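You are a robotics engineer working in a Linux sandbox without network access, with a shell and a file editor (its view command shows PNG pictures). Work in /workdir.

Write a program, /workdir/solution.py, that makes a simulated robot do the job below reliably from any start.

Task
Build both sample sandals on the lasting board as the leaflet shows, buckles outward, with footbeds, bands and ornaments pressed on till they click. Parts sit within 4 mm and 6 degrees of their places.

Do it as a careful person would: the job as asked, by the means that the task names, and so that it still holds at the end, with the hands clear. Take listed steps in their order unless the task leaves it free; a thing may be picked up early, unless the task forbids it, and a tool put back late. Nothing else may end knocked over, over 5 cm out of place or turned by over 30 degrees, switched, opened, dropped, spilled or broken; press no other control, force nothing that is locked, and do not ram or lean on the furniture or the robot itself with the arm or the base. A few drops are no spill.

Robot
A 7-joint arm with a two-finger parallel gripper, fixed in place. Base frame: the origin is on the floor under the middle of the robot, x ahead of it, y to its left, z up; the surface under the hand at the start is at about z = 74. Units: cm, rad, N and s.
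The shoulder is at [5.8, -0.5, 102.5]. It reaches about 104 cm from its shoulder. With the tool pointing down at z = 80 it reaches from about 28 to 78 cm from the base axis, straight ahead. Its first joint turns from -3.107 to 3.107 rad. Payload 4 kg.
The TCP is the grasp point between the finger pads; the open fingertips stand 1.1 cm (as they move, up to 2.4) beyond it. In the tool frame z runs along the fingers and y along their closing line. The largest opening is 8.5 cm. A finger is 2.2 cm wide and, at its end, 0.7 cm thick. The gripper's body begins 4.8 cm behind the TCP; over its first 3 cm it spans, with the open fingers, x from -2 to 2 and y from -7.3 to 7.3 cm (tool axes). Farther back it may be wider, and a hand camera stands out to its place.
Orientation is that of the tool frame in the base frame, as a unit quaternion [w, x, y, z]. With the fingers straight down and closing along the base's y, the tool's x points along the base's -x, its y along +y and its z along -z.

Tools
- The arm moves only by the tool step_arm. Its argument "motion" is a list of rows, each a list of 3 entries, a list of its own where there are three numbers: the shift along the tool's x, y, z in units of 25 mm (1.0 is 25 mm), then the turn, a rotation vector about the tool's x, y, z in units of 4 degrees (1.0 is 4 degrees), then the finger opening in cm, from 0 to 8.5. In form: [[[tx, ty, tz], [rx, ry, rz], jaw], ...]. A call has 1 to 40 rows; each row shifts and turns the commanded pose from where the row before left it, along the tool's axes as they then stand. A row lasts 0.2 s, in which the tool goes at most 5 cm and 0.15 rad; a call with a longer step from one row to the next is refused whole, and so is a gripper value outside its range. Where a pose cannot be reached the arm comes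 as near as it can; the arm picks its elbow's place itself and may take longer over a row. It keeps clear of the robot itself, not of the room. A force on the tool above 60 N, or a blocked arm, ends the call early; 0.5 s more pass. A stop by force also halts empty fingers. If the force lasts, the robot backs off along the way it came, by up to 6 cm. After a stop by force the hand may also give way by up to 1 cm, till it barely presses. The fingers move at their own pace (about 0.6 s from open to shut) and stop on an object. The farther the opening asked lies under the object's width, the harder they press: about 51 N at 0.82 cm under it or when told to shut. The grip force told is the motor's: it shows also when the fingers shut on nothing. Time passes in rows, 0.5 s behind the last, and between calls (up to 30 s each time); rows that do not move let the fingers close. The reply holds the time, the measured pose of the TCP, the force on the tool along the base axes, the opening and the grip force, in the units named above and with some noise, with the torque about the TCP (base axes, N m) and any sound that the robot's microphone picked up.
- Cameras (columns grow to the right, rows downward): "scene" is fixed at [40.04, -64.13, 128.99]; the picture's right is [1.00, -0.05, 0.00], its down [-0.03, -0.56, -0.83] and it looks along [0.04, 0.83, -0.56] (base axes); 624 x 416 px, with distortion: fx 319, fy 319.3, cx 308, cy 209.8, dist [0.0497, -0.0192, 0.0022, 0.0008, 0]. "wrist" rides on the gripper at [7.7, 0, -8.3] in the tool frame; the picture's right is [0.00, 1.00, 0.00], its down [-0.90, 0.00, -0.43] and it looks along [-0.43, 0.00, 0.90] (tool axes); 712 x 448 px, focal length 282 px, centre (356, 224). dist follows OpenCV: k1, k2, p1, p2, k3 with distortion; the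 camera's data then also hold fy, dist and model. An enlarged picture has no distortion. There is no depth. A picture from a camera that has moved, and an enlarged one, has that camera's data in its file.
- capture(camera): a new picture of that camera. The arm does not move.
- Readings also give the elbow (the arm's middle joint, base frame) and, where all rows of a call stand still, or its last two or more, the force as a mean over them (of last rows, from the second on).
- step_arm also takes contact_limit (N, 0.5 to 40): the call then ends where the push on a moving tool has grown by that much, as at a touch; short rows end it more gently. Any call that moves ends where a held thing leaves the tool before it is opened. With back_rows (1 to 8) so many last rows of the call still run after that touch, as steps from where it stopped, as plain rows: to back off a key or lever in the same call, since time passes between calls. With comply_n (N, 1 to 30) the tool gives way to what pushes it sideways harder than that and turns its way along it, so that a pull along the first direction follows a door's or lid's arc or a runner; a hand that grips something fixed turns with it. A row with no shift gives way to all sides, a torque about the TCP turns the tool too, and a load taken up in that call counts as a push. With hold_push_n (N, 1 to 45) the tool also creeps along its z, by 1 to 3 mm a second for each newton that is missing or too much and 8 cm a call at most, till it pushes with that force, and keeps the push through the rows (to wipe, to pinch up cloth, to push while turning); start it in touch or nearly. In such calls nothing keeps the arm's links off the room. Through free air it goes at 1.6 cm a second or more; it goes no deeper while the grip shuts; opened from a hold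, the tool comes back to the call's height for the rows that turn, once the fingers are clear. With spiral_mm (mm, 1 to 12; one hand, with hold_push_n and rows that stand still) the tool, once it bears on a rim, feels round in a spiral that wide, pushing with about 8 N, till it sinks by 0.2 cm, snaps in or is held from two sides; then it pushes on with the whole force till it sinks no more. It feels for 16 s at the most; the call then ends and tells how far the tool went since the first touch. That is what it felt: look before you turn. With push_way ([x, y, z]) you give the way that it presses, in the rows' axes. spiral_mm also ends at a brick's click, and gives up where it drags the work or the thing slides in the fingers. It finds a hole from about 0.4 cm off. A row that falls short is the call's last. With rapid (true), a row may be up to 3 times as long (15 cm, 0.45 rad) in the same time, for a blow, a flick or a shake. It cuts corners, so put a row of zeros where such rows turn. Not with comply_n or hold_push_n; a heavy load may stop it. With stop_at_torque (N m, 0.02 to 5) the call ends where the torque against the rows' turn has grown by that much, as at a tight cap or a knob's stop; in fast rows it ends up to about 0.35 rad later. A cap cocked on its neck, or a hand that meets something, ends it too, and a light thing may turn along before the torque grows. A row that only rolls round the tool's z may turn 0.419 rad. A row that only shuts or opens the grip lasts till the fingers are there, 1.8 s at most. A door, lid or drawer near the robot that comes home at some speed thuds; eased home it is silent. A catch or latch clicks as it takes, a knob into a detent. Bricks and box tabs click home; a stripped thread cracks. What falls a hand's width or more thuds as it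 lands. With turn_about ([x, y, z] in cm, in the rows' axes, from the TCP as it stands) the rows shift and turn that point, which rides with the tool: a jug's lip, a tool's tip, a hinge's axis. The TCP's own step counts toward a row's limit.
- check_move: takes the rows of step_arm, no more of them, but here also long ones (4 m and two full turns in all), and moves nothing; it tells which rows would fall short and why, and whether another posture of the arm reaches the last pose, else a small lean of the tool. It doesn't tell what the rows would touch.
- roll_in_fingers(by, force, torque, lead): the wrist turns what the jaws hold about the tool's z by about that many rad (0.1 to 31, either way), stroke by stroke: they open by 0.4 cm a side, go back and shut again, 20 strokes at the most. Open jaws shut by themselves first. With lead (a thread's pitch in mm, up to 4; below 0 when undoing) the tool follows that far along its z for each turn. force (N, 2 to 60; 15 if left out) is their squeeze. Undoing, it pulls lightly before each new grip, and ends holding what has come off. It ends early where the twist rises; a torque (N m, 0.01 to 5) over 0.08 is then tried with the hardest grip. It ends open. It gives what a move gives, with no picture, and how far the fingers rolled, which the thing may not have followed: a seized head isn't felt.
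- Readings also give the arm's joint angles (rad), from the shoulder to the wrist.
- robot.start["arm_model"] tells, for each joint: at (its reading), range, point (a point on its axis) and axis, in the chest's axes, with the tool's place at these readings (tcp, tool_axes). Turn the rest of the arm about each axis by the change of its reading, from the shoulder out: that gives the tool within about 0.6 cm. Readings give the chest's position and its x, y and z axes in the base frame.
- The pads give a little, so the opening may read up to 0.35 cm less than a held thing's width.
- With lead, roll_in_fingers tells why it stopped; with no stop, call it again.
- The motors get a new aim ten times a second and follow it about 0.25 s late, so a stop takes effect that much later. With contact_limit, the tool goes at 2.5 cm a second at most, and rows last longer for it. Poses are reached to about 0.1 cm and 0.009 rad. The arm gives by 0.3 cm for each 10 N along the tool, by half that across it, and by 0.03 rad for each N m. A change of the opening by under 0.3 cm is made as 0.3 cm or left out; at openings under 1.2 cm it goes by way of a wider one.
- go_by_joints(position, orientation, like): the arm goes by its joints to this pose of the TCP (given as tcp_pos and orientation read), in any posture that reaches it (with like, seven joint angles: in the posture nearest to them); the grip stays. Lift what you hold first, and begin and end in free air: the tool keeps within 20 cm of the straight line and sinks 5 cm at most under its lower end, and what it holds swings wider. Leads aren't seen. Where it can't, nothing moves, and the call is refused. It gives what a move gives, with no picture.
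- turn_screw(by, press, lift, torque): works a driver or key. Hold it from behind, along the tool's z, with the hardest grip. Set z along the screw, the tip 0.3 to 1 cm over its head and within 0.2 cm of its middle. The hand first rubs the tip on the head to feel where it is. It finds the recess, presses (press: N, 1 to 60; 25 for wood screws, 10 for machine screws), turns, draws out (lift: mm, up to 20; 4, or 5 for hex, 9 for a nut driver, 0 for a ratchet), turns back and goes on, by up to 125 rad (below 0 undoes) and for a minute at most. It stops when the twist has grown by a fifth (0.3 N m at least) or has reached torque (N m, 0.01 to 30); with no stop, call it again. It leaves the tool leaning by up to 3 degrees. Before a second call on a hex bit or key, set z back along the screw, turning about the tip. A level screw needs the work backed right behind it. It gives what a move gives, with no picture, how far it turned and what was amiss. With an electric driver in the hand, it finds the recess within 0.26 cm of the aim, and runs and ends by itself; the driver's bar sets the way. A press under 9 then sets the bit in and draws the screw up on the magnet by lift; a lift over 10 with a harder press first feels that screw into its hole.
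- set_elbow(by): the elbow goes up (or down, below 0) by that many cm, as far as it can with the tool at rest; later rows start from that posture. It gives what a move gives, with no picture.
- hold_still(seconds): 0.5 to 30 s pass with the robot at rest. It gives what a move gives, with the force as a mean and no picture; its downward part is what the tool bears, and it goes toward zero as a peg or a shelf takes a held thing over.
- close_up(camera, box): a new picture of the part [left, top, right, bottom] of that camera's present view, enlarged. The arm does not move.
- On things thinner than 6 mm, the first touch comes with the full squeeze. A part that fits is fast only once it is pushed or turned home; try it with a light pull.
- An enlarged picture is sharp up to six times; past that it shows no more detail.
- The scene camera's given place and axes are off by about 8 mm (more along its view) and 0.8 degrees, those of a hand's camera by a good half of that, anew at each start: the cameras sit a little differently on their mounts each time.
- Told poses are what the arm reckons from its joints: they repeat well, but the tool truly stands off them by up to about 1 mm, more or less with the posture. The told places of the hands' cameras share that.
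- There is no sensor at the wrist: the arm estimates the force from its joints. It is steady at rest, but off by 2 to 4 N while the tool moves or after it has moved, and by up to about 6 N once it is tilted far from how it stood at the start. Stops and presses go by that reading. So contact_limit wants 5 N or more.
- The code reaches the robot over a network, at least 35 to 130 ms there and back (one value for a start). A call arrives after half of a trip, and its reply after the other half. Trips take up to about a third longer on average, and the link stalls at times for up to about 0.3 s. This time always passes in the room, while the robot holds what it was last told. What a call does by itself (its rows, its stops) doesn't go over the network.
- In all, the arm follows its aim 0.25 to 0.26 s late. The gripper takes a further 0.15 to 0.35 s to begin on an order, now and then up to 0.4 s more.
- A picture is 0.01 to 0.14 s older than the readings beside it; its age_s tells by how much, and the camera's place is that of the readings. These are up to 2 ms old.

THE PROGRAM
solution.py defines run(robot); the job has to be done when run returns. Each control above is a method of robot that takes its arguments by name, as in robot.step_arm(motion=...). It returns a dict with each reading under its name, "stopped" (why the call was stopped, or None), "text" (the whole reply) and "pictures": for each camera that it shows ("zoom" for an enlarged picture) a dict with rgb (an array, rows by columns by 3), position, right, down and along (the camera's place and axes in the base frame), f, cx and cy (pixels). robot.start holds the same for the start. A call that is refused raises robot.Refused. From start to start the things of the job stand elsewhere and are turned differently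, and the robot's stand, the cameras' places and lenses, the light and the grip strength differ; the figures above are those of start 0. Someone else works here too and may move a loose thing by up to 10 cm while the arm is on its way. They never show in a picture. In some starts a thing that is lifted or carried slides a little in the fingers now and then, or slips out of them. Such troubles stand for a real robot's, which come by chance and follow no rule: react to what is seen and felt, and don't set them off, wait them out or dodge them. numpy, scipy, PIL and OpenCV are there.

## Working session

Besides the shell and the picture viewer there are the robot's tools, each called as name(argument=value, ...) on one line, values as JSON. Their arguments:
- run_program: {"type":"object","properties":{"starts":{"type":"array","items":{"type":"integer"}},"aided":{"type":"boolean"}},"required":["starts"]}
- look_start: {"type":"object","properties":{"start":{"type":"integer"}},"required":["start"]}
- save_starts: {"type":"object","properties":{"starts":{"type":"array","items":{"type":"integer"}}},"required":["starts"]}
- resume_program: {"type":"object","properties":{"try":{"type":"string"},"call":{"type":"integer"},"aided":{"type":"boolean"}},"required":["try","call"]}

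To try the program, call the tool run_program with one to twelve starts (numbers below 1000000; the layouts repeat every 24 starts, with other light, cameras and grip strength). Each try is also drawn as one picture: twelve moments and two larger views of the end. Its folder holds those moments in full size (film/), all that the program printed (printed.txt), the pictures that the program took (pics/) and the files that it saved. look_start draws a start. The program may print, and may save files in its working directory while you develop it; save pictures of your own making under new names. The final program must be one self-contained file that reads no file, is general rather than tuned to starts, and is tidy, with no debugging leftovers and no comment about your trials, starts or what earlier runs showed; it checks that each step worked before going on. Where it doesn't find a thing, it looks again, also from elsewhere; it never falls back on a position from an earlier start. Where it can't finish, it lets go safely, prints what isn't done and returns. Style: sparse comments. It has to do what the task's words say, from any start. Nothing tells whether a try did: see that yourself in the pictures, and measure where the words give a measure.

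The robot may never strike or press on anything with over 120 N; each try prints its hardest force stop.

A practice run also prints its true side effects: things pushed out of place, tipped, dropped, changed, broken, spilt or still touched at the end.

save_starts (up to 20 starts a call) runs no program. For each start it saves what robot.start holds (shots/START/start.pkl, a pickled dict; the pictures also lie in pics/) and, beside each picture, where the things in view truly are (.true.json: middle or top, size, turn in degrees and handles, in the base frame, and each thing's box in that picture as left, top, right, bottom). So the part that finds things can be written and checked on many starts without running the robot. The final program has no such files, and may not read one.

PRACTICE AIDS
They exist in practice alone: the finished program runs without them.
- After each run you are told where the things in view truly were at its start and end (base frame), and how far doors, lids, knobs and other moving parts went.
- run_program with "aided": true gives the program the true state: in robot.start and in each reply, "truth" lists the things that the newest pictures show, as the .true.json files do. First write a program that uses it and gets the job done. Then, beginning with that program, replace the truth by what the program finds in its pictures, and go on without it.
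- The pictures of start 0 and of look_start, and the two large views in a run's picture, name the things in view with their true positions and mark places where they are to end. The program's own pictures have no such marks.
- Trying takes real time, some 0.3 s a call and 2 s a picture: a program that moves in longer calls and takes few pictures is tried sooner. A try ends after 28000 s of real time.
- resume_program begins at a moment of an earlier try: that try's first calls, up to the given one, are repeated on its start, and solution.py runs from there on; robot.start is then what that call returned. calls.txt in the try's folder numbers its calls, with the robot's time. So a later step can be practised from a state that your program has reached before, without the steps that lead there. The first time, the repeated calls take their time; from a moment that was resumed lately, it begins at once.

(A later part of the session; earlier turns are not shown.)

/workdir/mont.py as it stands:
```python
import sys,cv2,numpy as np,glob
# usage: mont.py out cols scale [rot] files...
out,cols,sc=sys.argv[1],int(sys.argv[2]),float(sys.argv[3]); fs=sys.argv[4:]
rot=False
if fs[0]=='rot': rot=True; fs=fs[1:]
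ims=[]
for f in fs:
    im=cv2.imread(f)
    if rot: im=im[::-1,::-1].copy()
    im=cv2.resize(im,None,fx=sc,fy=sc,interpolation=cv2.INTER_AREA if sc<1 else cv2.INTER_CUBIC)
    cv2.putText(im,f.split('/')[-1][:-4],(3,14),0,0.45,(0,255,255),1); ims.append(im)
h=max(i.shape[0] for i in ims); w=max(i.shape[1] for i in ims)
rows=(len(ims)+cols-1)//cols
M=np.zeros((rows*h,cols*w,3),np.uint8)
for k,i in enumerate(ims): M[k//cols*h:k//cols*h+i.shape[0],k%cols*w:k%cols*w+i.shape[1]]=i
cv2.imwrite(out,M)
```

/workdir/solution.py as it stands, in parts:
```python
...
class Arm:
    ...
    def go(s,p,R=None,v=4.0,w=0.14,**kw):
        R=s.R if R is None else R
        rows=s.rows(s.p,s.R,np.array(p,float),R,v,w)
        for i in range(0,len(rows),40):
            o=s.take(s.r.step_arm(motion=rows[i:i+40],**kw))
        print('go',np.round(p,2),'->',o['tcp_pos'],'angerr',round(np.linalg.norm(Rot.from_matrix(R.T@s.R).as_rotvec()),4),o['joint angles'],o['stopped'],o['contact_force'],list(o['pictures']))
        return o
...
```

View /workdir/tmp/a.png

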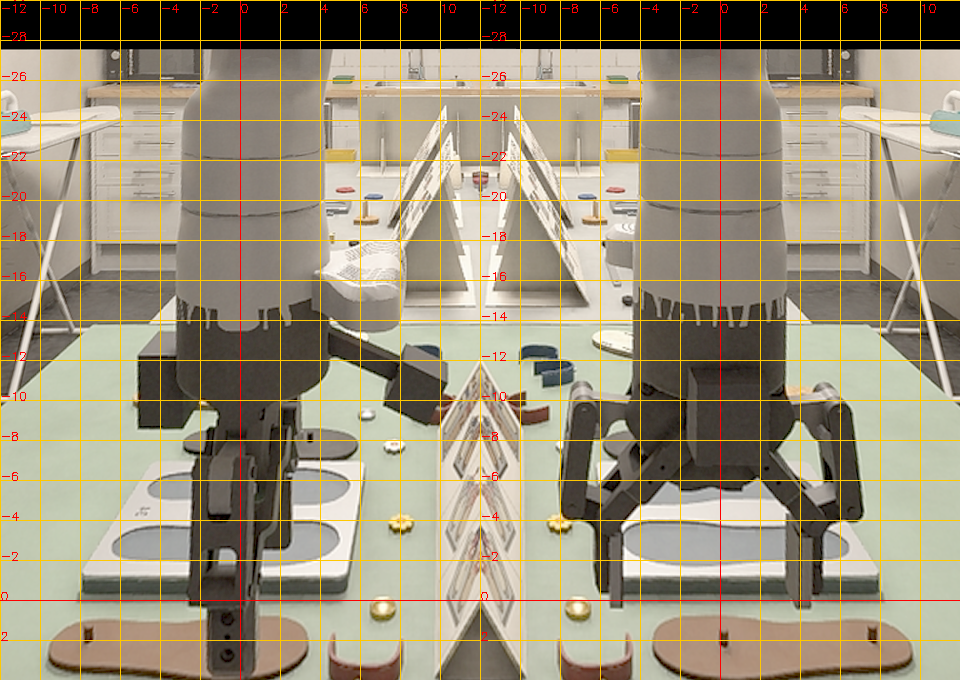

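```bash
cd /workdir
mkdir -p src; cat > dev_kin.py <<'E'
import numpy as np, cv2, pickle
from scipy.spatial.transform import Rotation
SHOULDER=np.array([6,0,102.48]); UPPER,FORE,HAND=42.08,31.44,30.95
def turn(axis,a):
    v=np.zeros(np.shape(a)+(3,)); v[...,axis]=a
    return Rotation.from_rotvec(v.reshape(-1,3)).as_matrix().reshape(np.shape(a)+(3,3))
def pose(R=np.eye(3),p=(0,0,0)):
    T=np.eye(4); T[:3,:3]=R; T[:3,3]=p; return T
FLIP=np.diag([-1.,-1,1])
def ik(T):
    R=T[...,:3,:3]; d=T[...,:3,3]-HAND*R[...,2]-SHOULDER
    q1=np.arctan2(d[...,1],d[...,0])
    q4=np.arccos(np.clip(((d**2).sum(-1)-UPPER**2-FORE**2)/(2*UPPER*FORE),-1,1))
    q2=np.arctan2(np.hypot(d[...,0],d[...,1]),d[...,2])-np.arctan2(FORE*np.sin(q4),UPPER+FORE*np.cos(q4))
    M=np.swapaxes(turn(2,q1)@turn(1,q2+q4),-1,-2)@R@FLIP
    return np.stack([q1,q2,0*q1,q4,-np.arctan2(M[...,1,2],M[...,0,2]),np.arccos(np.clip(M[...,2,2],-1,1)),-np.arctan2(M[...,2,1],-M[...,2,0])],-1)
def down(yaw,pitch=0.0):
    c,s=np.cos(yaw),np.sin(yaw)
    return np.array([[c,s,0],[s,-c,0],[0,0,-1.0]])@turn(1,pitch)
def quat(R):
    x,y,z,w=Rotation.from_matrix(R).as_quat(); return [w,x,y,z]
CAM=pose(np.array([[0,1.,0],[-0.9026,0,-0.4304],[-0.4304,0,0.9026]]).T,[7.7,0,-8.3])
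def jgo(robot,T):
    q=ik(T)
    if q[3]<0.3 or q[5]>1.98 or abs(q[6])>2.95: print('skip',np.round(q,2)); return None
    try: o=robot.go_by_joints(position=T[:3,3].tolist(),orientation=quat(T[:3,:3]),like=q.tolist())
    except robot.Refused as e: print('refused',e); return None
    e=np.abs(np.array(o['joint angles'])-q).max()
    if e>0.05 or o['stopped']: print('off',np.round(q,2),o['joint angles'],o['stopped'])
    return o
def view(robot,P,dist,yaw,pitch,k,row=0.0):
    R=down(np.radians(yaw),np.radians(pitch)); C=R@CAM[:3,:3]
    ray=C@np.array([0,row,1.]); ray/=np.linalg.norm(ray)
    T=pose(R,np.array(P)-dist*ray-R@CAM[:3,3])
    if jgo(robot,T) is None: return
    v=224+281.7*row; w,h=356/k,224/k; v=float(np.clip(v,h,448-h))
    if k==1: robot.capture(camera='wrist')
    else: robot.close_up(camera='wrist',box=[356-w,v-h,356+w,v+h])
    print('view',P,dist,yaw,pitch,k)
E
cat dev_kin.py > solution.py; cat >> solution.py <<'E'
def run(robot):
    o=robot.step_arm(motion=[[[0,0,-1],[0,0,0],8.5]]*2)
    jgo(robot,pose(down(1.5),[54,0,102]))
    V=lambda *a,**k: view(robot,*a,**k)
    # board
    B=[62,28,76]
    for yaw,p in [(0,10),(60,0),(-60,10),(120,0),(-120,0),(0,25)]: V(B,36,yaw,p,1.7,row=-0.3)
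    for P in [[56,23,76],[68,23,76],[56,33,76],[66,33,76]]:
        V(P,22,0,20,2,row=-0.15); V(P,22,90,0,2,row=-0.15)
    # soles
    for P,yaws in [([63,10.5,75],[90,-90,0]),([70.6,0.4,75],[90,-90,0]),([62.9,-18.4,75],[-37,143,53])]:
        for y in yaws: V(P,24,y,10 if y!=143 else 0,2.2 if y!=yaws[2] else 1.3,row=-0.25)
        V(P,24,yaws[0],25,2.2,row=-0.0)
    for P in [[57,10.5,75],[70,10.5,75],[65,0.4,75],[77,0.4,75],[66,-14,75],[62,-19,75]]:
        V(P,20,0,25,3.5);V(P,20,80,0,3.5,row=0.1)
    for P in [[51.4,-0.9,75],[47.1,7.7,75]]:
        for y,p,r in [(0,10,-0.25),(-90,0,0.1),(90,0,0.1),(0,-10,0.2)]: V(P,20,y,p,4,row=r)
    for y,p,r in [(-90,0,-0.1),(0,-5,0.2),(-45,0,0.1)]: V([36.6,1.7,75],24,y,p,4,row=r)
    for P in [[46,15.3,74.5],[45,28.5,74.5]]:
        for y,p,r in [(0,0,-0.1),(0,-15,0.2)]: V(P,20,y,p,6,row=r)
E
```

```text
(no output)
```

run_program(starts=[0])

```text
start 0: the program ran to its end; ended at 302 s after 108 calls; force stops 0; side effects: none; picture: runs/010_start0/film.png
truly, at the start (base frame, cm): left outsole middle [63.0, 10.5, 75.1], turned 92.0 degrees; left midsole middle [72.7, 58.9, 74.5], turned 88.0 degrees; right outsole middle [62.1, 45.8, 75.1], turned 93.0 degrees; right midsole middle [70.6, 0.4, 74.5], turned 90.0 degrees; left footbed middle [62.9, -18.4, 74.5], turned -37.0 degrees; toe band middle [47.1, 7.7, 75.0], turned 7.0 degrees; flower ornament middle [46.6, 44.9, 74.5], turned -92.0 degrees; buckle band middle [41.3, 54.1, 75.0], turned -56.0 degrees; instep band middle [36.6, 1.7, 75.1], turned 54.0 degrees; concho ornament middle [46.0, 15.3, 74.5], turned 112.0 degrees; right footbed middle [61.8, 74.9, 74.5], turned 46.0 degrees; toe band middle [43.9, 73.1, 75.0], turned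 171.0 degrees; flower ornament middle [45.0, 28.5, 74.5], turned 168.0 degrees; buckle band middle [51.4, -0.9, 75.0], turned -91.0 degrees; instep band middle [46.4, 66.1, 75.1], turned 105.0 degrees; concho ornament middle [50.8, 53.7, 74.5], turned -17.0 degrees
truly, at the end (base frame, cm): left outsole middle [63.0, 10.5, 75.1], turned 92.0 degrees; left midsole middle [72.7, 58.9, 74.5], turned 88.0 degrees; right outsole middle [62.1, 45.8, 75.1], turned 93.0 degrees; right midsole middle [70.6, 0.4, 74.5], turned 90.0 degrees; left footbed middle [62.9, -18.4, 74.5], turned -37.0 degrees; toe band middle [47.1, 7.7, 75.0], turned 7.0 degrees; flower ornament middle [46.6, 44.9, 74.5], turned -92.0 degrees; buckle band middle [41.3, 54.1, 75.0], turned -56.0 degrees; instep band middle [36.6, 1.7, 75.1], turned 54.0 degrees; concho ornament middle [46.0, 15.3, 74.5], turned 112.0 degrees; right footbed middle [61.8, 74.9, 74.5], turned 46.0 degrees; toe band middle [43.9, 73.1, 75.0], turned 171.0 degrees; flower ornament middle [45.0, 28.5, 74.5], turned 168.0 degrees; buckle band middle [51.4, -0.9, 75.0], turned -91.0 degrees; instep band middle [46.4, 66.1, 75.1], turned 105.0 degrees; concho ornament middle [50.8, 53.7, 74.5], turned -17.0 degrees
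view [62, 28, 76] 36 0 10 1.7
view [62, 28, 76] 36 60 0 1.7
off [ 0.66  0.86  0.    0.62  0.17  1.68 -1.69] [0.672, 0.86, 0.058, 0.613, 0.129, 1.689, -1.662] None
view [62, 28, 76] 36 -60 10 1.7
off [ 0.43  0.85  0.    0.6  -0.    1.7   1.67] [0.412, 0.85, -0.059, 0.595, 0.047, 1.696, 1.648] None
view [62, 28, 76] 36 120 0 1.7
view [62, 28, 76] 36 -120 0 1.7
view [62, 28, 76] 36 0 25 1.7
view [56, 23, 76] 22 0 20 2
view [56, 23, 76] 22 90 0 2
view [68, 23, 76] 22 0 20 2
view [68, 23, 76] 22 90 0 2
view [56, 33, 76] 22 0 20 2
view [56, 33, 76] 22 90 0 2
view [66, 33, 76] 22 0 20 2
view [66, 33, 76] 22 90 0 2
view [63, 10.5, 75] 24 90 10 2.2
off [ 0.36  0.84  0.    1.08  0.17  1.29 -1.98] [0.38, 0.838, 0.054, 1.075, 0.127, 1.29, -1.957] None
view [63, 10.5, 75] 24 -90 10 2.2
view [63, 10.5, 75] 24 0 10 1.3
view [63, 10.5, 75] 24 90 25 2.2
view [70.6, 0.4, 75] 24 90 10 2.2
view [70.6, 0.4, 75] 24 -90 10 2.2
view [70.6, 0.4, 75] 24 0 10 1.3
view [70.6, 0.4, 75] 24 90 25 2.2
view [62.9, -18.4, 75] 24 -37 10 2.2
off [-0.33  0.87 -0.    0.97 -0.    1.3   2.82] [-0.354, 0.88, -0.054, 0.956, 0.038, 1.311, 2.805] None
view [62.9, -18.4, 75] 24 143 0 2.2
view [62.9, -18.4, 75] 24 53 10 1.3
view [62.9, -18.4, 75] 24 -37 25 2.2
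view [57, 10.5, 75] 20 0 25 3.5
view [57, 10.5, 75] 20 80 0 3.5
view [70, 10.5, 75] 20 0 25 3.5
view [70, 10.5, 75] 20 80 0 3.5
view [65, 0.4, 75] 20 0 25 3.5
view [65, 0.4, 75] 20 80 0 3.5
view [77, 0.4, 75] 20 0 25 3.5
off [ 0.04  1.26  0.    0.32 -0.    1.55  1.35] [0.033, 1.264, -0.052, 0.326, 0.047, 1.553, 1.346] None
view [77, 0.4, 75] 20 80 0 3.5
view [66, -14, 75] 20 0 25 3.5
view [66, -14, 75] 20 80 0 3.5
view [62, -19, 75] 20 0 25 3.5
view [62, -19, 75] 20 80 0 3.5
view [51.4, -0.9, 75] 20 0 10 4
view [51.4, -0.9, 75] 20 -90 0 4
view [51.4, -0.9, 75] 20 90 0 4
view [51.4, -0.9, 75] 20 0 -10 4
view [47.1, 7.7, 75] 20 0 10 4
view [47.1, 7.7, 75] 20 -90 0 4
view [47.1, 7.7, 75] 20 90 0 4
view [47.1, 7.7, 75] 20 0 -10 4
view [36.6, 1.7, 75] 24 -90 0 4
view [36.6, 1.7, 75] 24 0 -5 4
view [36.6, 1.7, 75] 24 -45 0 4
view [46, 15.3, 74.5] 20 0 0 6
view [46, 15.3, 74.5] 20 0 -15 6
view [45, 28.5, 74.5] 20 0 0 6
view [45, 28.5, 74.5] 20 0 -15 6
```

```bash
cd /workdir; grep -v ^view runs/010_start0/printed.txt; ls runs/010_start0/pics | wc -l; python3 mont.py tmp/a.png 8 0.27 runs/010_start0/pics/*zoom.png
```

```text
off [ 0.66  0.86  0.    0.62  0.17  1.68 -1.69] [0.672, 0.86, 0.058, 0.613, 0.129, 1.689, -1.662] None
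off [ 0.43  0.85  0.    0.6  -0.    1.7   1.67] [0.412, 0.85, -0.059, 0.595, 0.047, 1.696, 1.648] None
off [ 0.36  0.84  0.    1.08  0.17  1.29 -1.98] [0.38, 0.838, 0.054, 1.075, 0.127, 1.29, -1.957] None
off [-0.33  0.87 -0.    0.97 -0.    1.3   2.82] [-0.354, 0.88, -0.054, 0.956, 0.038, 1.311, 2.805] None
off [ 0.04  1.26  0.    0.32 -0.    1.55  1.35] [0.033, 1.264, -0.052, 0.326, 0.047, 1.553, 1.346] None
110
```

View /workdir/tmp/a.png

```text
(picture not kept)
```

```bash
cd /workdir
cat > dev_img.py <<'E'
import json,glob,numpy as np,cv2
from dev_kin import *
def load(run,n):
    f=glob.glob(f'/workdir/runs/{run}*/pics/{n:03d}_*.png'); f=[x for x in f if 'scene' not in x][0]
    c=json.load(open(f[:-3]+'json')); c['rgb']=cv2.imread(f)[:,:,::-1].copy()
    R=np.array([c['right'],c['down'],c['along']]).T; u,_,vt=np.linalg.svd(R)
    c['T']=pose(u@vt,c['position']); return c
def vec(x): return pose(Rotation.from_rotvec(x[3:6]).as_matrix(),x[:3])
def proj(c,P,E=np.eye(4)):
    T=c['T']@E; d=(P-T[:3,3])@T[:3,:3]
    return c['f']*d[...,:2]/d[...,2:]+[c['cx'],c['cy']]
def backproj(c,uv,z,E=np.eye(4)):
    T=c['T']@E; d=np.concatenate([(uv-[c['cx'],c['cy']])/c['f'],np.ones(uv.shape[:-1]+(1,))],-1)@T[:3,:3].T
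    return T[:3,3]+d*((z-T[2,3])/d[...,2:])
def rect(c,T,w,h,s,E=np.eye(4)):
    x,y=np.meshgrid((np.arange(int(w*s))+.5)/s-w/2,h/2-(np.arange(int(h*s))+.5)/s)
    P=T[:3,3]+x[...,None]*T[:3,0]+y[...,None]*T[:3,1]
    uv=(proj(c,P,E)-0.5).astype('float32')
    return cv2.remap(c['rgb'],uv[...,0],uv[...,1],cv2.INTER_CUBIC)
def grid(im,w,h,s,step=1,col=(0,255,255)):
    im=im.copy()
    for k in np.arange(-int(w/2/step),int(w/2/step)+1)*step:
        x=int(round((k+w/2)*s)); im[:,x:x+1]=(im[:,x:x+1]*.6+np.array(col)*.4); cv2.putText(im,'%g'%round(k,2),(x,10),0,.3,col)
    for k in np.arange(-int(h/2/step),int(h/2/step)+1)*step:
        y=int(round((h/2-k)*s)); im[y:y+1]=(im[y:y+1]*.6+np.array(col)*.4); cv2.putText(im,'%g'%round(k,2),(0,y),0,.3,col)
    return im
def save(im,f='/workdir/tmp/a.png'): cv2.imwrite(f,np.ascontiguousarray(im[:,:,::-1]))
E
cat > tmp/cal1.py <<'E'
import sys; sys.path.insert(0,'/workdir')
from dev_img import *
from scipy.optimize import least_squares
from scipy.ndimage import map_coordinates,gaussian_filter
np.set_printoptions(precision=4,suppress=True)
ns=[6,8,11,14,17,20,22,25,28,31,34,37,40,43]
C=[load('010',n) for n in ns]
# board top edges: 4 straight sides, use those that are occluding (far side) or all
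def pts(b):
    cx,cy,z,L,W=b; t=np.linspace(-1,1,40); o=np.ones(40)
    X=np.concatenate([np.c_[L*o,t*(W-1.5)],np.c_[-L*o,t*(W-1.5)],np.c_[t*(L-1.5),W*o],np.c_[t*(L-1.5),-W*o]])
    N=np.repeat([[1,0,0],[-1,0,0],[0,1,0],[0,-1,0]],40,0)
    return np.c_[X+[cx,cy],np.full(160,z)],N
x=np.r_[np.zeros(6),62,28,75.5,12,10.3]
for it,r in enumerate([30,20,12,6,4,3]):
    obs=[]
    for c in C:
        P,N=pts(x[6:]); E=vec(x[:6]); uv=proj(c,P,E)
        t=proj(c,P+np.cross(N,[0,0,1])*.01,E)-uv; n=np.c_[t[:,1],-t[:,0]]; n/=np.linalg.norm(n,axis=1)[:,None]
        n*=np.sign(((proj(c,P+N*.01,E)-uv)*n).sum(1))[:,None]
        s=np.arange(-r,r+.01,.25); q=uv[:,None]+s[None,:,None]*n[:,None]-.5
        im=c['rgb'].astype(float)
        prof=np.stack([map_coordinates(gaussian_filter(im[...,k],.7),[q[...,1],q[...,0]],order=1,mode='nearest') for k in range(3)],-1)
        g=np.linalg.norm(np.gradient(prof,axis=1),axis=2); j=g[:,1:-1].argmax(1)+1; i=np.arange(160)
        d=s[j]+.25*.5*(g[i,j-1]-g[i,j+1])/(g[i,j-1]-2*g[i,j]+g[i,j+1]-1e-9)
        ok=(uv[:,0]>r)&(uv[:,0]<712-r)&(uv[:,1]>r)&(uv[:,1]<400-r)&(g[i,j]>1.5)
        obs.append((uv+d[:,None]*n,n,ok))
    def f(x):
        P,N=pts(x[6:]); return np.concatenate([(((proj(c,P,vec(x[:6]))-u)*n).sum(1))[ok] for c,(u,n,ok) in zip(C,obs)])
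    s=least_squares(f,x,loss='cauchy',f_scale=max(.4,r/8),x_scale=[1,1,1,.03,.03,.03,1,1,1,1,1]); x=s.x
    print(r,x,np.median(np.abs(s.fun)),len(s.fun))
for n_,c,(u,n,ok) in zip(ns,C,obs):
    P,N=pts(x[6:]); e=((proj(c,P,vec(x[:6]))-u)*n).sum(1)
    print(n_,[round(float(np.median(e[k*40:k*40+40][ok[k*40:k*40+40]])),2) if ok[k*40:k*40+40].sum()>3 else None for k in range(4)])
np.save('/workdir/tmp/E0.npy',x)
E
python3 tmp/cal1.py
```

```text
30 [ 0.2833  0.0695 -0.3072 -0.0042 -0.0015  0.0074 62.5662 27.9067 75.4463
 12.0058 10.6198] 3.4800799504391033 1112
20 [ 0.1946  0.1836  0.2563  0.003   0.0013  0.0079 62.5717 27.9455 75.7683
 11.7242 10.4289] 0.7055796544387146 1245
12 [ 0.1866  0.2108  0.3652  0.0045  0.0016  0.0076 62.5824 27.9464 75.8266
 11.6552 10.3897] 0.46121670082889965 1172
6 [ 0.2083  0.2297  0.4869  0.0057  0.0013  0.0071 62.522  27.9403 75.8424
 11.6614 10.3547] 0.39315247412232673 1165
4 [ 0.22    0.2398  0.5358  0.0063  0.0011  0.0069 62.5037 27.9381 75.8574
 11.6542 10.3382] 0.35326521046412984 1137
3 [ 0.2248  0.241   0.5299  0.0063  0.001   0.0066 62.5006 27.9367 75.8599
 11.6559 10.3388] 0.35437978281505883 1126
6 [-0.03, 1.16, -0.14, 0.13]
8 [0.1, 1.01, 0.92, -0.54]
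11 [0.04, 0.72, -0.03, -0.4]
14 [-0.19, 1.28, 0.32, -0.04]
17 [0.12, 0.89, 0.08, -0.03]
20 [-1.13, 0.93, -0.14, 0.36]
22 [None, -0.94, None, 0.08]
25 [None, 0.96, None, 0.66]
28 [0.36, None, None, 0.06]
31 [-2.91, None, None, 0.11]
34 [None, 0.01, -0.59, None]
37 [None, 1.59, -0.97, None]
40 [None, None, -0.06, None]
43 [-1.52, None, 0.29, None]
```

```bash
cd /workdir; cat > tmp/r1.py <<'E'
import sys; sys.path.insert(0,'/workdir')
from dev_img import *
x=np.load('tmp/E0.npy'); E=vec(x[:6])
def crop(n,P,w=120,h=90,k=3,g=.7):
    c=load('010',n); u,v=proj(c,np.array(P),E).astype(int); u=np.clip(u,w//2,712-w//2); v=np.clip(v,h//2,448-h//2)
    im=c['rgb'][v-h//2:v+h//2,u-w//2:u+w//2]; im=(255*(im/255.)**g).astype('uint8')
    im=cv2.resize(im,None,fx=k,fy=k,interpolation=cv2.INTER_CUBIC); cv2.putText(im,str(n),(3,14),0,.5,(255,255,0)); return im
ims=[crop(22,[51.2,18,75.8]),crop(31,[73.8,18,75.8]),crop(37,[52.5,33,75.8]),crop(25,[52,23,75.8]),
 crop(77,[57,10.5,75.5]),crop(77,[57,14,74.5]),crop(87,[66,0.4,75]),crop(87,[66,4,74.5]),
 crop(96,[64,-12,75]),crop(94,[64,-12,75]),crop(100,[60.5,-17.5,75]),crop(98,[64,-19.5,75])]
save(np.vstack([np.hstack(ims[i:i+4]) for i in (0,4,8)]))
E
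python3 tmp/r1.py
```

```text
(no output)
```

View /workdir/tmp/a.png

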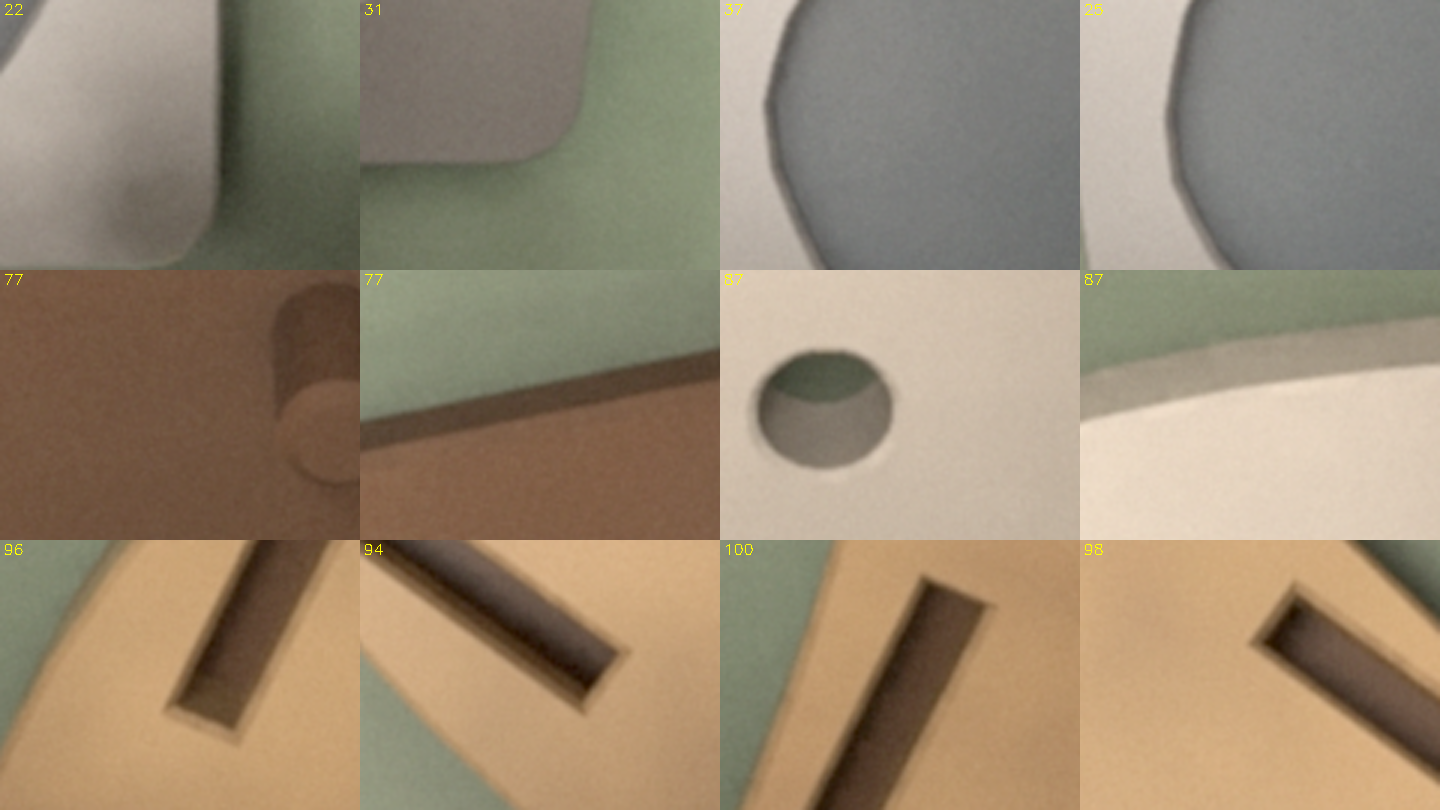

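```bash
cd /workdir; cat > tmp/cal2.py <<'E'
import sys; sys.path.insert(0,'/workdir')
from dev_img import *
from scipy.optimize import least_squares
np.set_printoptions(precision=4,suppress=True,linewidth=150)
x0=np.load('tmp/E0.npy'); E=vec(x0[:6])
import os
ns=sorted(int(os.path.basename(f)[:3]) for f in glob.glob('runs/010_start0/pics/*zoom.png'))
C={n:load('010',n) for n in ns}
# planar patches aligned by ECC: (centre, half size)
feats=[([72.0,28.0,75.8],1.3),([66.0,0.4,75.0],1.0),([78.0,0.4,75],1.0),([45,28.5,74.95],0.75),([58.6,-25,75.1],1.6),([66,-14,75.1],2.0),([62.9,-18.4,75.1],2.0)]
c=C[63]; g=cv2.cvtColor(c['rgb'],cv2.COLOR_RGB2GRAY)
def blobs(c,z,lo,hi):
    g=c['rgb'].astype(float).sum(2); g=cv2.GaussianBlur(g,(0,0),.8)
    bg=cv2.morphologyEx(g,cv2.MORPH_CLOSE,np.ones((71,71)))
    m=(g<0.62*bg).astype('uint8'); n,l,st,ce=cv2.connectedComponentsWithStats(m); out=[]
    for i in range(1,n):
        ys,xs=np.nonzero(l==i)
        if len(xs)<30 or xs.min()<2 or ys.min()<2 or xs.max()>709 or ys.max()>445: continue
        cs=cv2.findContours((l==i).astype('uint8'),cv2.RETR_EXTERNAL,cv2.CHAIN_APPROX_NONE)[0][0][:,0].astype(float)+.5
        P=backproj(c,cs,z,E)[:,:2].astype('float32'); M=cv2.moments(P)
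        if lo<M['m00']<hi: out.append((np.array([M['m10']/M['m00'],M['m01']/M['m00'],z]),M['m00']))
    return out
tracks=[]
for n in ns:
    for z,lo,hi,ctr,rad in [(74.97,.35,.75,(72,.4),8),(75.07,.7,1.5,(64.3,-16.5),7)]:
        for P,a in blobs(C[n],z,lo,hi):
            if np.hypot(*(P[:2]-ctr))>rad or (z<75 and abs(P[1]-.4)>1): continue
            uv=proj(C[n],P,E)
            for t in tracks:
                if np.linalg.norm(t[0]-P)<.6: t[1].append((n,uv)); break
            else: tracks.append([P,[(n,uv)]])
# flower centre
for n in ns:
    c=C[n]; u=proj(c,np.array([45,28.5,74.95]),E)
    if not(20<u[0]<690 and 20<u[1]<425): continue
    im=c['rgb'].astype(float); m=(im[...,1]<0.6*im[...,0])&(im[...,0]>120); ys,xs=np.nonzero(m); P=backproj(c,np.c_[xs,ys]+.5,74.95,E); k=np.hypot(P[:,0]-45,P[:,1]-28.5)<.9
    if k.sum()>20:
        P=P[k].mean(0); 
        for t in tracks:
            if np.linalg.norm(t[0]-P)<.6: t[1].append((n,proj(c,P,E))); break
        else: tracks.append([P,[(n,proj(c,P,E))]])
tracks=[t for t in tracks if len(t[1])>=4]
print([(np.round(t[0],2),len(t[1])) for t in tracks])
def f(x,fs=False):
    E=vec(x[:6]); X=x[7:].reshape(-1,3)
    return np.concatenate([(proj(dict(C[n],f=C[n]['f']*(1+x[6]*fs)),X[i],E)-uv)/C[n]['f']*np.linalg.norm(X[i]-C[n]['position']) for i,t in enumerate(tracks) for n,uv in t[1]])
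for fs in (False,True):
    s=least_squares(f,np.r_[x0[:6],0,np.ravel([t[0] for t in tracks])],loss='soft_l1',f_scale=.03,args=(fs,))
    print(s.x[:7],'rms',np.sqrt(np.mean(s.fun**2)),np.median(np.abs(s.fun))); print(s.x[7:].reshape(-1,3))
    if not fs: np.save('tmp/E1.npy',s.x[:6])
E
python3 tmp/cal2.py
```

```text
[(array([65.33,  0.47, 74.97]), 7), (array([78.1 ,  0.33, 74.97]), 6), (array([ 69.16, -14.66,  75.07]), 7), (array([ 66.46, -17.45,  75.07]), 8), (array([ 63.78, -20.18,  75.07]), 7), (array([ 62.22, -14.16,  75.07]), 7), (array([ 60.29, -17.64,  75.07]), 7), (array([ 64.41, -11.63,  75.07]), 6), (array([45.02, 28.37, 74.95]), 8)]
[0.1345 0.2101 0.1908 0.0039 0.0028 0.0069 3.4073] rms 0.025681159051567922 0.012074853756240815
[[ 65.4196   0.339   74.8773]
 [ 78.1948   0.3836  74.8757]
 [ 69.2132 -14.9044  74.9527]
 [ 66.4984 -17.6836  75.004 ]
 [ 63.7116 -20.5326  74.9847]
 [ 62.1165 -14.4284  74.954 ]
 [ 60.1755 -17.9237  75.0097]
 [ 64.5571 -11.468   74.9461]
 [ 44.8238  28.4033  74.7772]]
[0.1333 0.2197 0.0649 0.0042 0.0029 0.0069 0.0052] rms 0.025398337901116237 0.010809223913654544
[[ 65.4207   0.3386  74.887 ]
 [ 78.1959   0.3837  74.8862]
 [ 69.2146 -14.9035  74.9615]
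 [ 66.4995 -17.6835  75.0096]
 [ 63.7119 -20.5332  74.984 ]
 [ 62.1159 -14.427   74.956 ]
 [ 60.1732 -17.9237  75.0034]
 [ 64.5571 -11.4659  74.9554]
 [ 44.8459  28.4055  74.7998]]
```

```bash
cd /workdir; cat > tmp/r2.py <<'E'
import sys; sys.path.insert(0,'/workdir')
from dev_img import *
E=vec(np.load('tmp/E1.npy'))
def R(n,P,yaw,w,h,s): return grid(rect(load('010',n),pose(turn(2,np.radians(yaw)),P),w,h,s,E),w,h,s)
a=np.vstack([R(63,[70.6,.4,74.95],0,24,9,32),R(53,[63,10.5,74.8],2,24,9,32),R(73,[62.9,-18.4,75.0],-127,24,9,32)])
b=R(20,[62,28,75.7],0,24,27,32)
save(np.hstack([a,b]))
E
python3 tmp/r2.py
```

```text
(no output)
```

View /workdir/tmp/a.png

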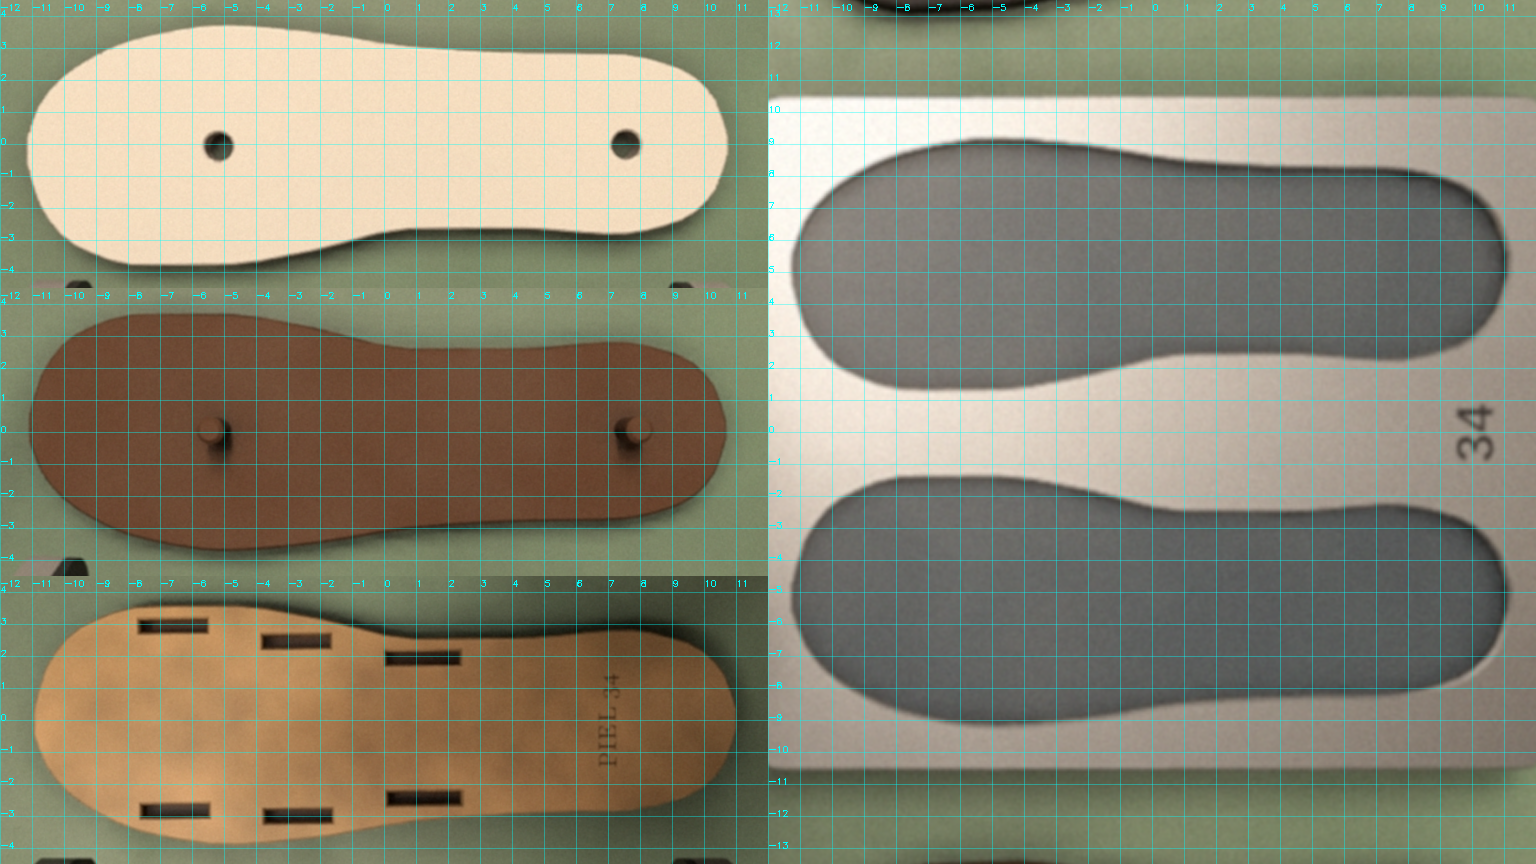

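```bash
cd /workdir; cat > tmp/r3.py <<'E'
import sys; sys.path.insert(0,'/workdir')
from dev_img import *
import pickle
np.set_printoptions(precision=4,suppress=True,linewidth=150)
for s in [0,1,2,5,9,20]:
    d=pickle.load(open(f'shots/{s}/start.pkl','rb')); m=d['arm_model']; c=d['pictures']['wrist']; X=np.array(m['tool_axes'])
    print(X@(c['position']-np.array(d['tcp_pos'])),X@c['along'],X@c['right'], [t['foot_top_z'] for t in json.load(open(f'shots/{s}/pics/000_scene.true.json'))['things']][:2])
E=vec(np.load('tmp/E1.npy'))
def R(n,P,yaw,w,h,s,st=1): return grid(rect(load('010',n),pose(turn(2,np.radians(yaw)),P),w,h,s,E),w,h,s,st)
a=np.hstack([R(103,[51.3,-.9,75.95],-91+180,8,8,60),R(114,[47,7.7,75.95],187,8,8,60),R(121,[36.5,1.7,76.15],54+180,8,8,60)])
b=np.hstack([R(105,[51.3,-.9,75.95],-91+180,8,8,60),R(128,[45.85,15.3,74.8],0,4,4,120,.5),R(132,[44.85,28.4,74.8],168,4,4,120,.5)])
save(np.vstack([a,b]))
E
python3 tmp/r3.py
```

```text
[ 7.7517  0.0204 -8.2378] [-0.4295 -0.0007  0.9031] [0.0001 1.     0.0008] [[74.0, 76.2], [74.0, 75.0]]
[ 7.6734  0.0628 -8.2461] [-0.4314  0.0003  0.9021] [-0.0015  1.     -0.0011] [[74.0, 76.2], [74.0, 75.0]]
[ 7.6201  0.079  -8.2593] [-0.4289 -0.0003  0.9034] [-0.0001  1.      0.0003] [[74.0, 76.2], [74.0, 75.0]]
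[ 7.6017 -0.0687 -8.2576] [-0.4295 -0.0002  0.9031] [0.0007 1.     0.0005] [[74.0, 76.2], [74.0, 75.0]]
[ 7.7951  0.0423 -8.2347] [-0.4296 -0.0009  0.9032] [0.0005 1.     0.0013] [[74.0, 76.2], [74.0, 75.0]]
[ 7.6275  0.0539 -8.2423] [-0.4302 -0.001   0.9027] [-0.0008  1.      0.0007] [[74.0, 76.2], [74.0, 75.0]]
```

View /workdir/tmp/a.png

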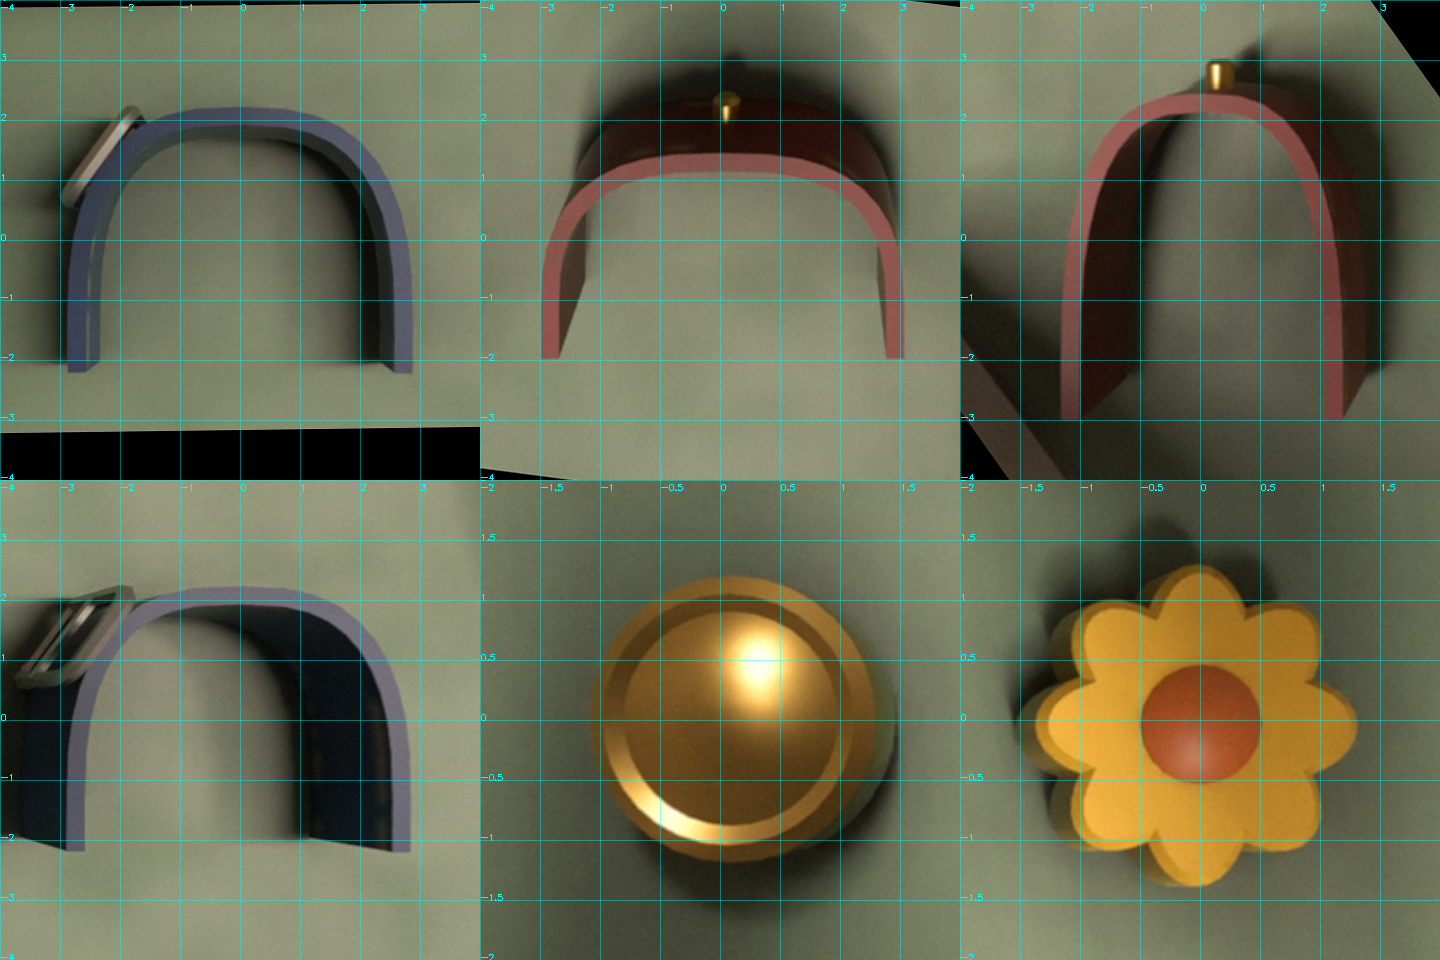

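```bash
cd /workdir; cat > src/a_head.py <<'E'
"""Builds the two sample sandals on the lasting board. Units: cm, rad, N."""
import itertools

import cv2
import numpy as np
from scipy.spatial.transform import Rotation

X, Y, Z = np.eye(3)
TABLE = 74.0


def turn(axis, angle):
    vectors = np.multiply.outer(angle, axis)
    return Rotation.from_rotvec(vectors.reshape(-1, 3)).as_matrix().reshape(np.shape(angle) + (3, 3))


def pose(R=np.eye(3), p=(0, 0, 0)):
    T = np.eye(4)
    T[:3, :3], T[:3, 3] = R, p
    return T


def shift(x=0.0, y=0.0, z=0.0):
    return pose(p=(x, y, z))


def planar(x, y, yaw, z=TABLE):
    return pose(turn(Z, yaw), (x, y, z))


def twist(v):
    return pose(Rotation.from_rotvec(v[3:]).as_matrix(), v[:3])


def untwist(T):
    return np.r_[T[:3, 3], Rotation.from_matrix(T[:3, :3]).as_rotvec()]


def inv(T):
    return pose(T[:3, :3].T, -T[:3, :3].T @ T[:3, 3])


def apply(T, points):
    return points @ T[:3, :3].T + T[:3, 3]


def unit(v):
    return v / (np.linalg.norm(v, axis=-1, keepdims=True) + 1e-12)


def heading(v):
    return np.arctan2(v[1], v[0])


def apart(A, B):
    v = untwist(inv(A) @ B)
    return np.linalg.norm(v[:3]), np.linalg.norm(v[3:])


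def grid(*axes):
    return np.stack(np.meshgrid(*axes, indexing='ij'), -1).reshape(-1, len(axes))


class Trouble(Exception):
    """A step did not work."""
E
cat > tmp/outl.py <<'E'
import sys; sys.path.insert(0,'/workdir')
from dev_img import *
from scipy.ndimage import map_coordinates,gaussian_filter
np.set_printoptions(precision=3,suppress=True,linewidth=150)
E=vec(np.load('tmp/E1.npy'))
res=[]
for n in [63,55,58]:
    c=load('010',n); s=100
    im=rect(c,pose(np.eye(3),[70.4,.4,74.9]),24,9,s,E).astype(float)
    r=gaussian_filter(im[...,0],2); sg=gaussian_filter(im[...,0]-im[...,1],2)
    m=((sg>5)&(r>120)).astype('uint8'); cs=max(cv2.findContours(m,cv2.RETR_EXTERNAL,cv2.CHAIN_APPROX_NONE)[0],key=len)[:,0].astype(float)
    cs=np.stack([gaussian_filter(cs[:,k],10,mode='wrap') for k in (0,1)],1)[::5]
    t=np.roll(cs,-2,0)-np.roll(cs,2,0); nn=np.c_[t[:,1],-t[:,0]]; nn/=np.linalg.norm(nn,axis=1)[:,None]
    d=np.arange(-12,12.1,.5); q=cs[:,None]+d[None,:,None]*nn[:,None]
    g=np.abs(np.gradient(map_coordinates(r,[q[...,1],q[...,0]],order=1),axis=1)); w=np.maximum(g-.6*g.max(1,keepdims=True),0)
    cs=cs+nn*((w*d).sum(1)/w.sum(1))[:,None]
    P=np.c_[(cs[:,0]+.5)/s-12,4.5-(cs[:,1]+.5)/s]
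    hs=[]
    for hx in (-5.05,7.75):
        ys,xs=np.nonzero(r<.75*np.median(r[m>0])); Q=np.c_[(xs+.5)/s-12,4.5-(ys+.5)/s]; k=np.hypot(Q[:,0]-hx,Q[:,1])<.8; hs.append(Q[k].mean(0)); rad=np.sqrt(k.sum()/np.pi)/s
    a=np.arctan2(*(hs[1]-hs[0])[::-1]); Rm=turn(2,-a)[:2,:2]; P=(P-hs[0])@Rm.T
    mid=(P[:,0].min()+P[:,0].max())/2; P[:,0]-=mid
    print(n,P.min(0),P.max(0),'holes',-mid,-mid+np.linalg.norm(hs[1]-hs[0]),rad)
    res.append(P)
P=res[0]*21.8/np.ptp(res[0][:,0]); P=np.stack([gaussian_filter(P[:,k],1,mode='wrap') for k in (0,1)],1)
ap=cv2.approxPolyDP((P*1000).astype('int32'),14,True)[:,0]/1000
print(len(ap)); print(np.round(ap,2).tolist()); np.save('tmp/outline.npy',ap)
E
python3 tmp/outl.py
```

```text
63 [-10.969  -3.718] [10.969  3.779] holes -4.97353278635682 7.783252014366786 0.4763644800574707
55 [-10.98   -3.715] [10.98   3.771] holes -4.969103273370591 7.791544108987663 0.4753276314430444
58 [-10.998  -3.707] [10.998  3.787] holes -4.9869844218593276 7.792247486868531 0.4826047489620048
64
[[-10.89, 0.22], [-10.89, -0.52], [-10.79, -0.96], [-10.65, -1.4], [-10.5, -1.8], [-10.4, -1.99], [-10.17, -2.34], [-9.9, -2.68], [-9.37, -3.09], [-8.97, -3.27], [-8.43, -3.49], [-8.09, -3.59], [-7.7, -3.67], [-7.05, -3.69], [-4.47, -3.67], [-3.67, -3.58], [-1.93, -3.24], [-0.04, -2.75], [0.95, -2.6], [2.79, -2.58], [4.88, -2.61], [7.11, -2.79], [7.71, -2.77], [8.35, -2.68], [8.95, -2.53], [9.44, -2.36], [9.83, -2.13], [10.12, -1.88], [10.44, -1.5], [10.53, -1.35], [10.77, -0.71], [10.88, -0.32], [10.9, -0.17], [10.89, 0.22], [10.83, 0.46], [10.71, 0.86], [10.52, 1.36], [10.23, 1.75], [9.89, 2.06], [9.45, 2.32], [8.9, 2.52], [8.41, 2.66], [7.62, 2.8], [4.64, 2.85], [3.35, 2.9], [1.41, 3.03], [0.06, 3.2], [-0.98, 3.39], [-2.16, 3.56], [-3.9, 3.73], [-4.64, 3.75], [-5.56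, 3.71], [-6.11, 3.63], [-7.1, 3.43], [-7.6, 3.31], [-8.1, 3.14], [-8.44, 2.99], [-9.03, 2.67], [-9.43, 2.43], [-9.73, 2.2], [-10.1, 1.84], [-10.27, 1.65], [-10.56, 1.21], [-10.87, 0.37]]
```

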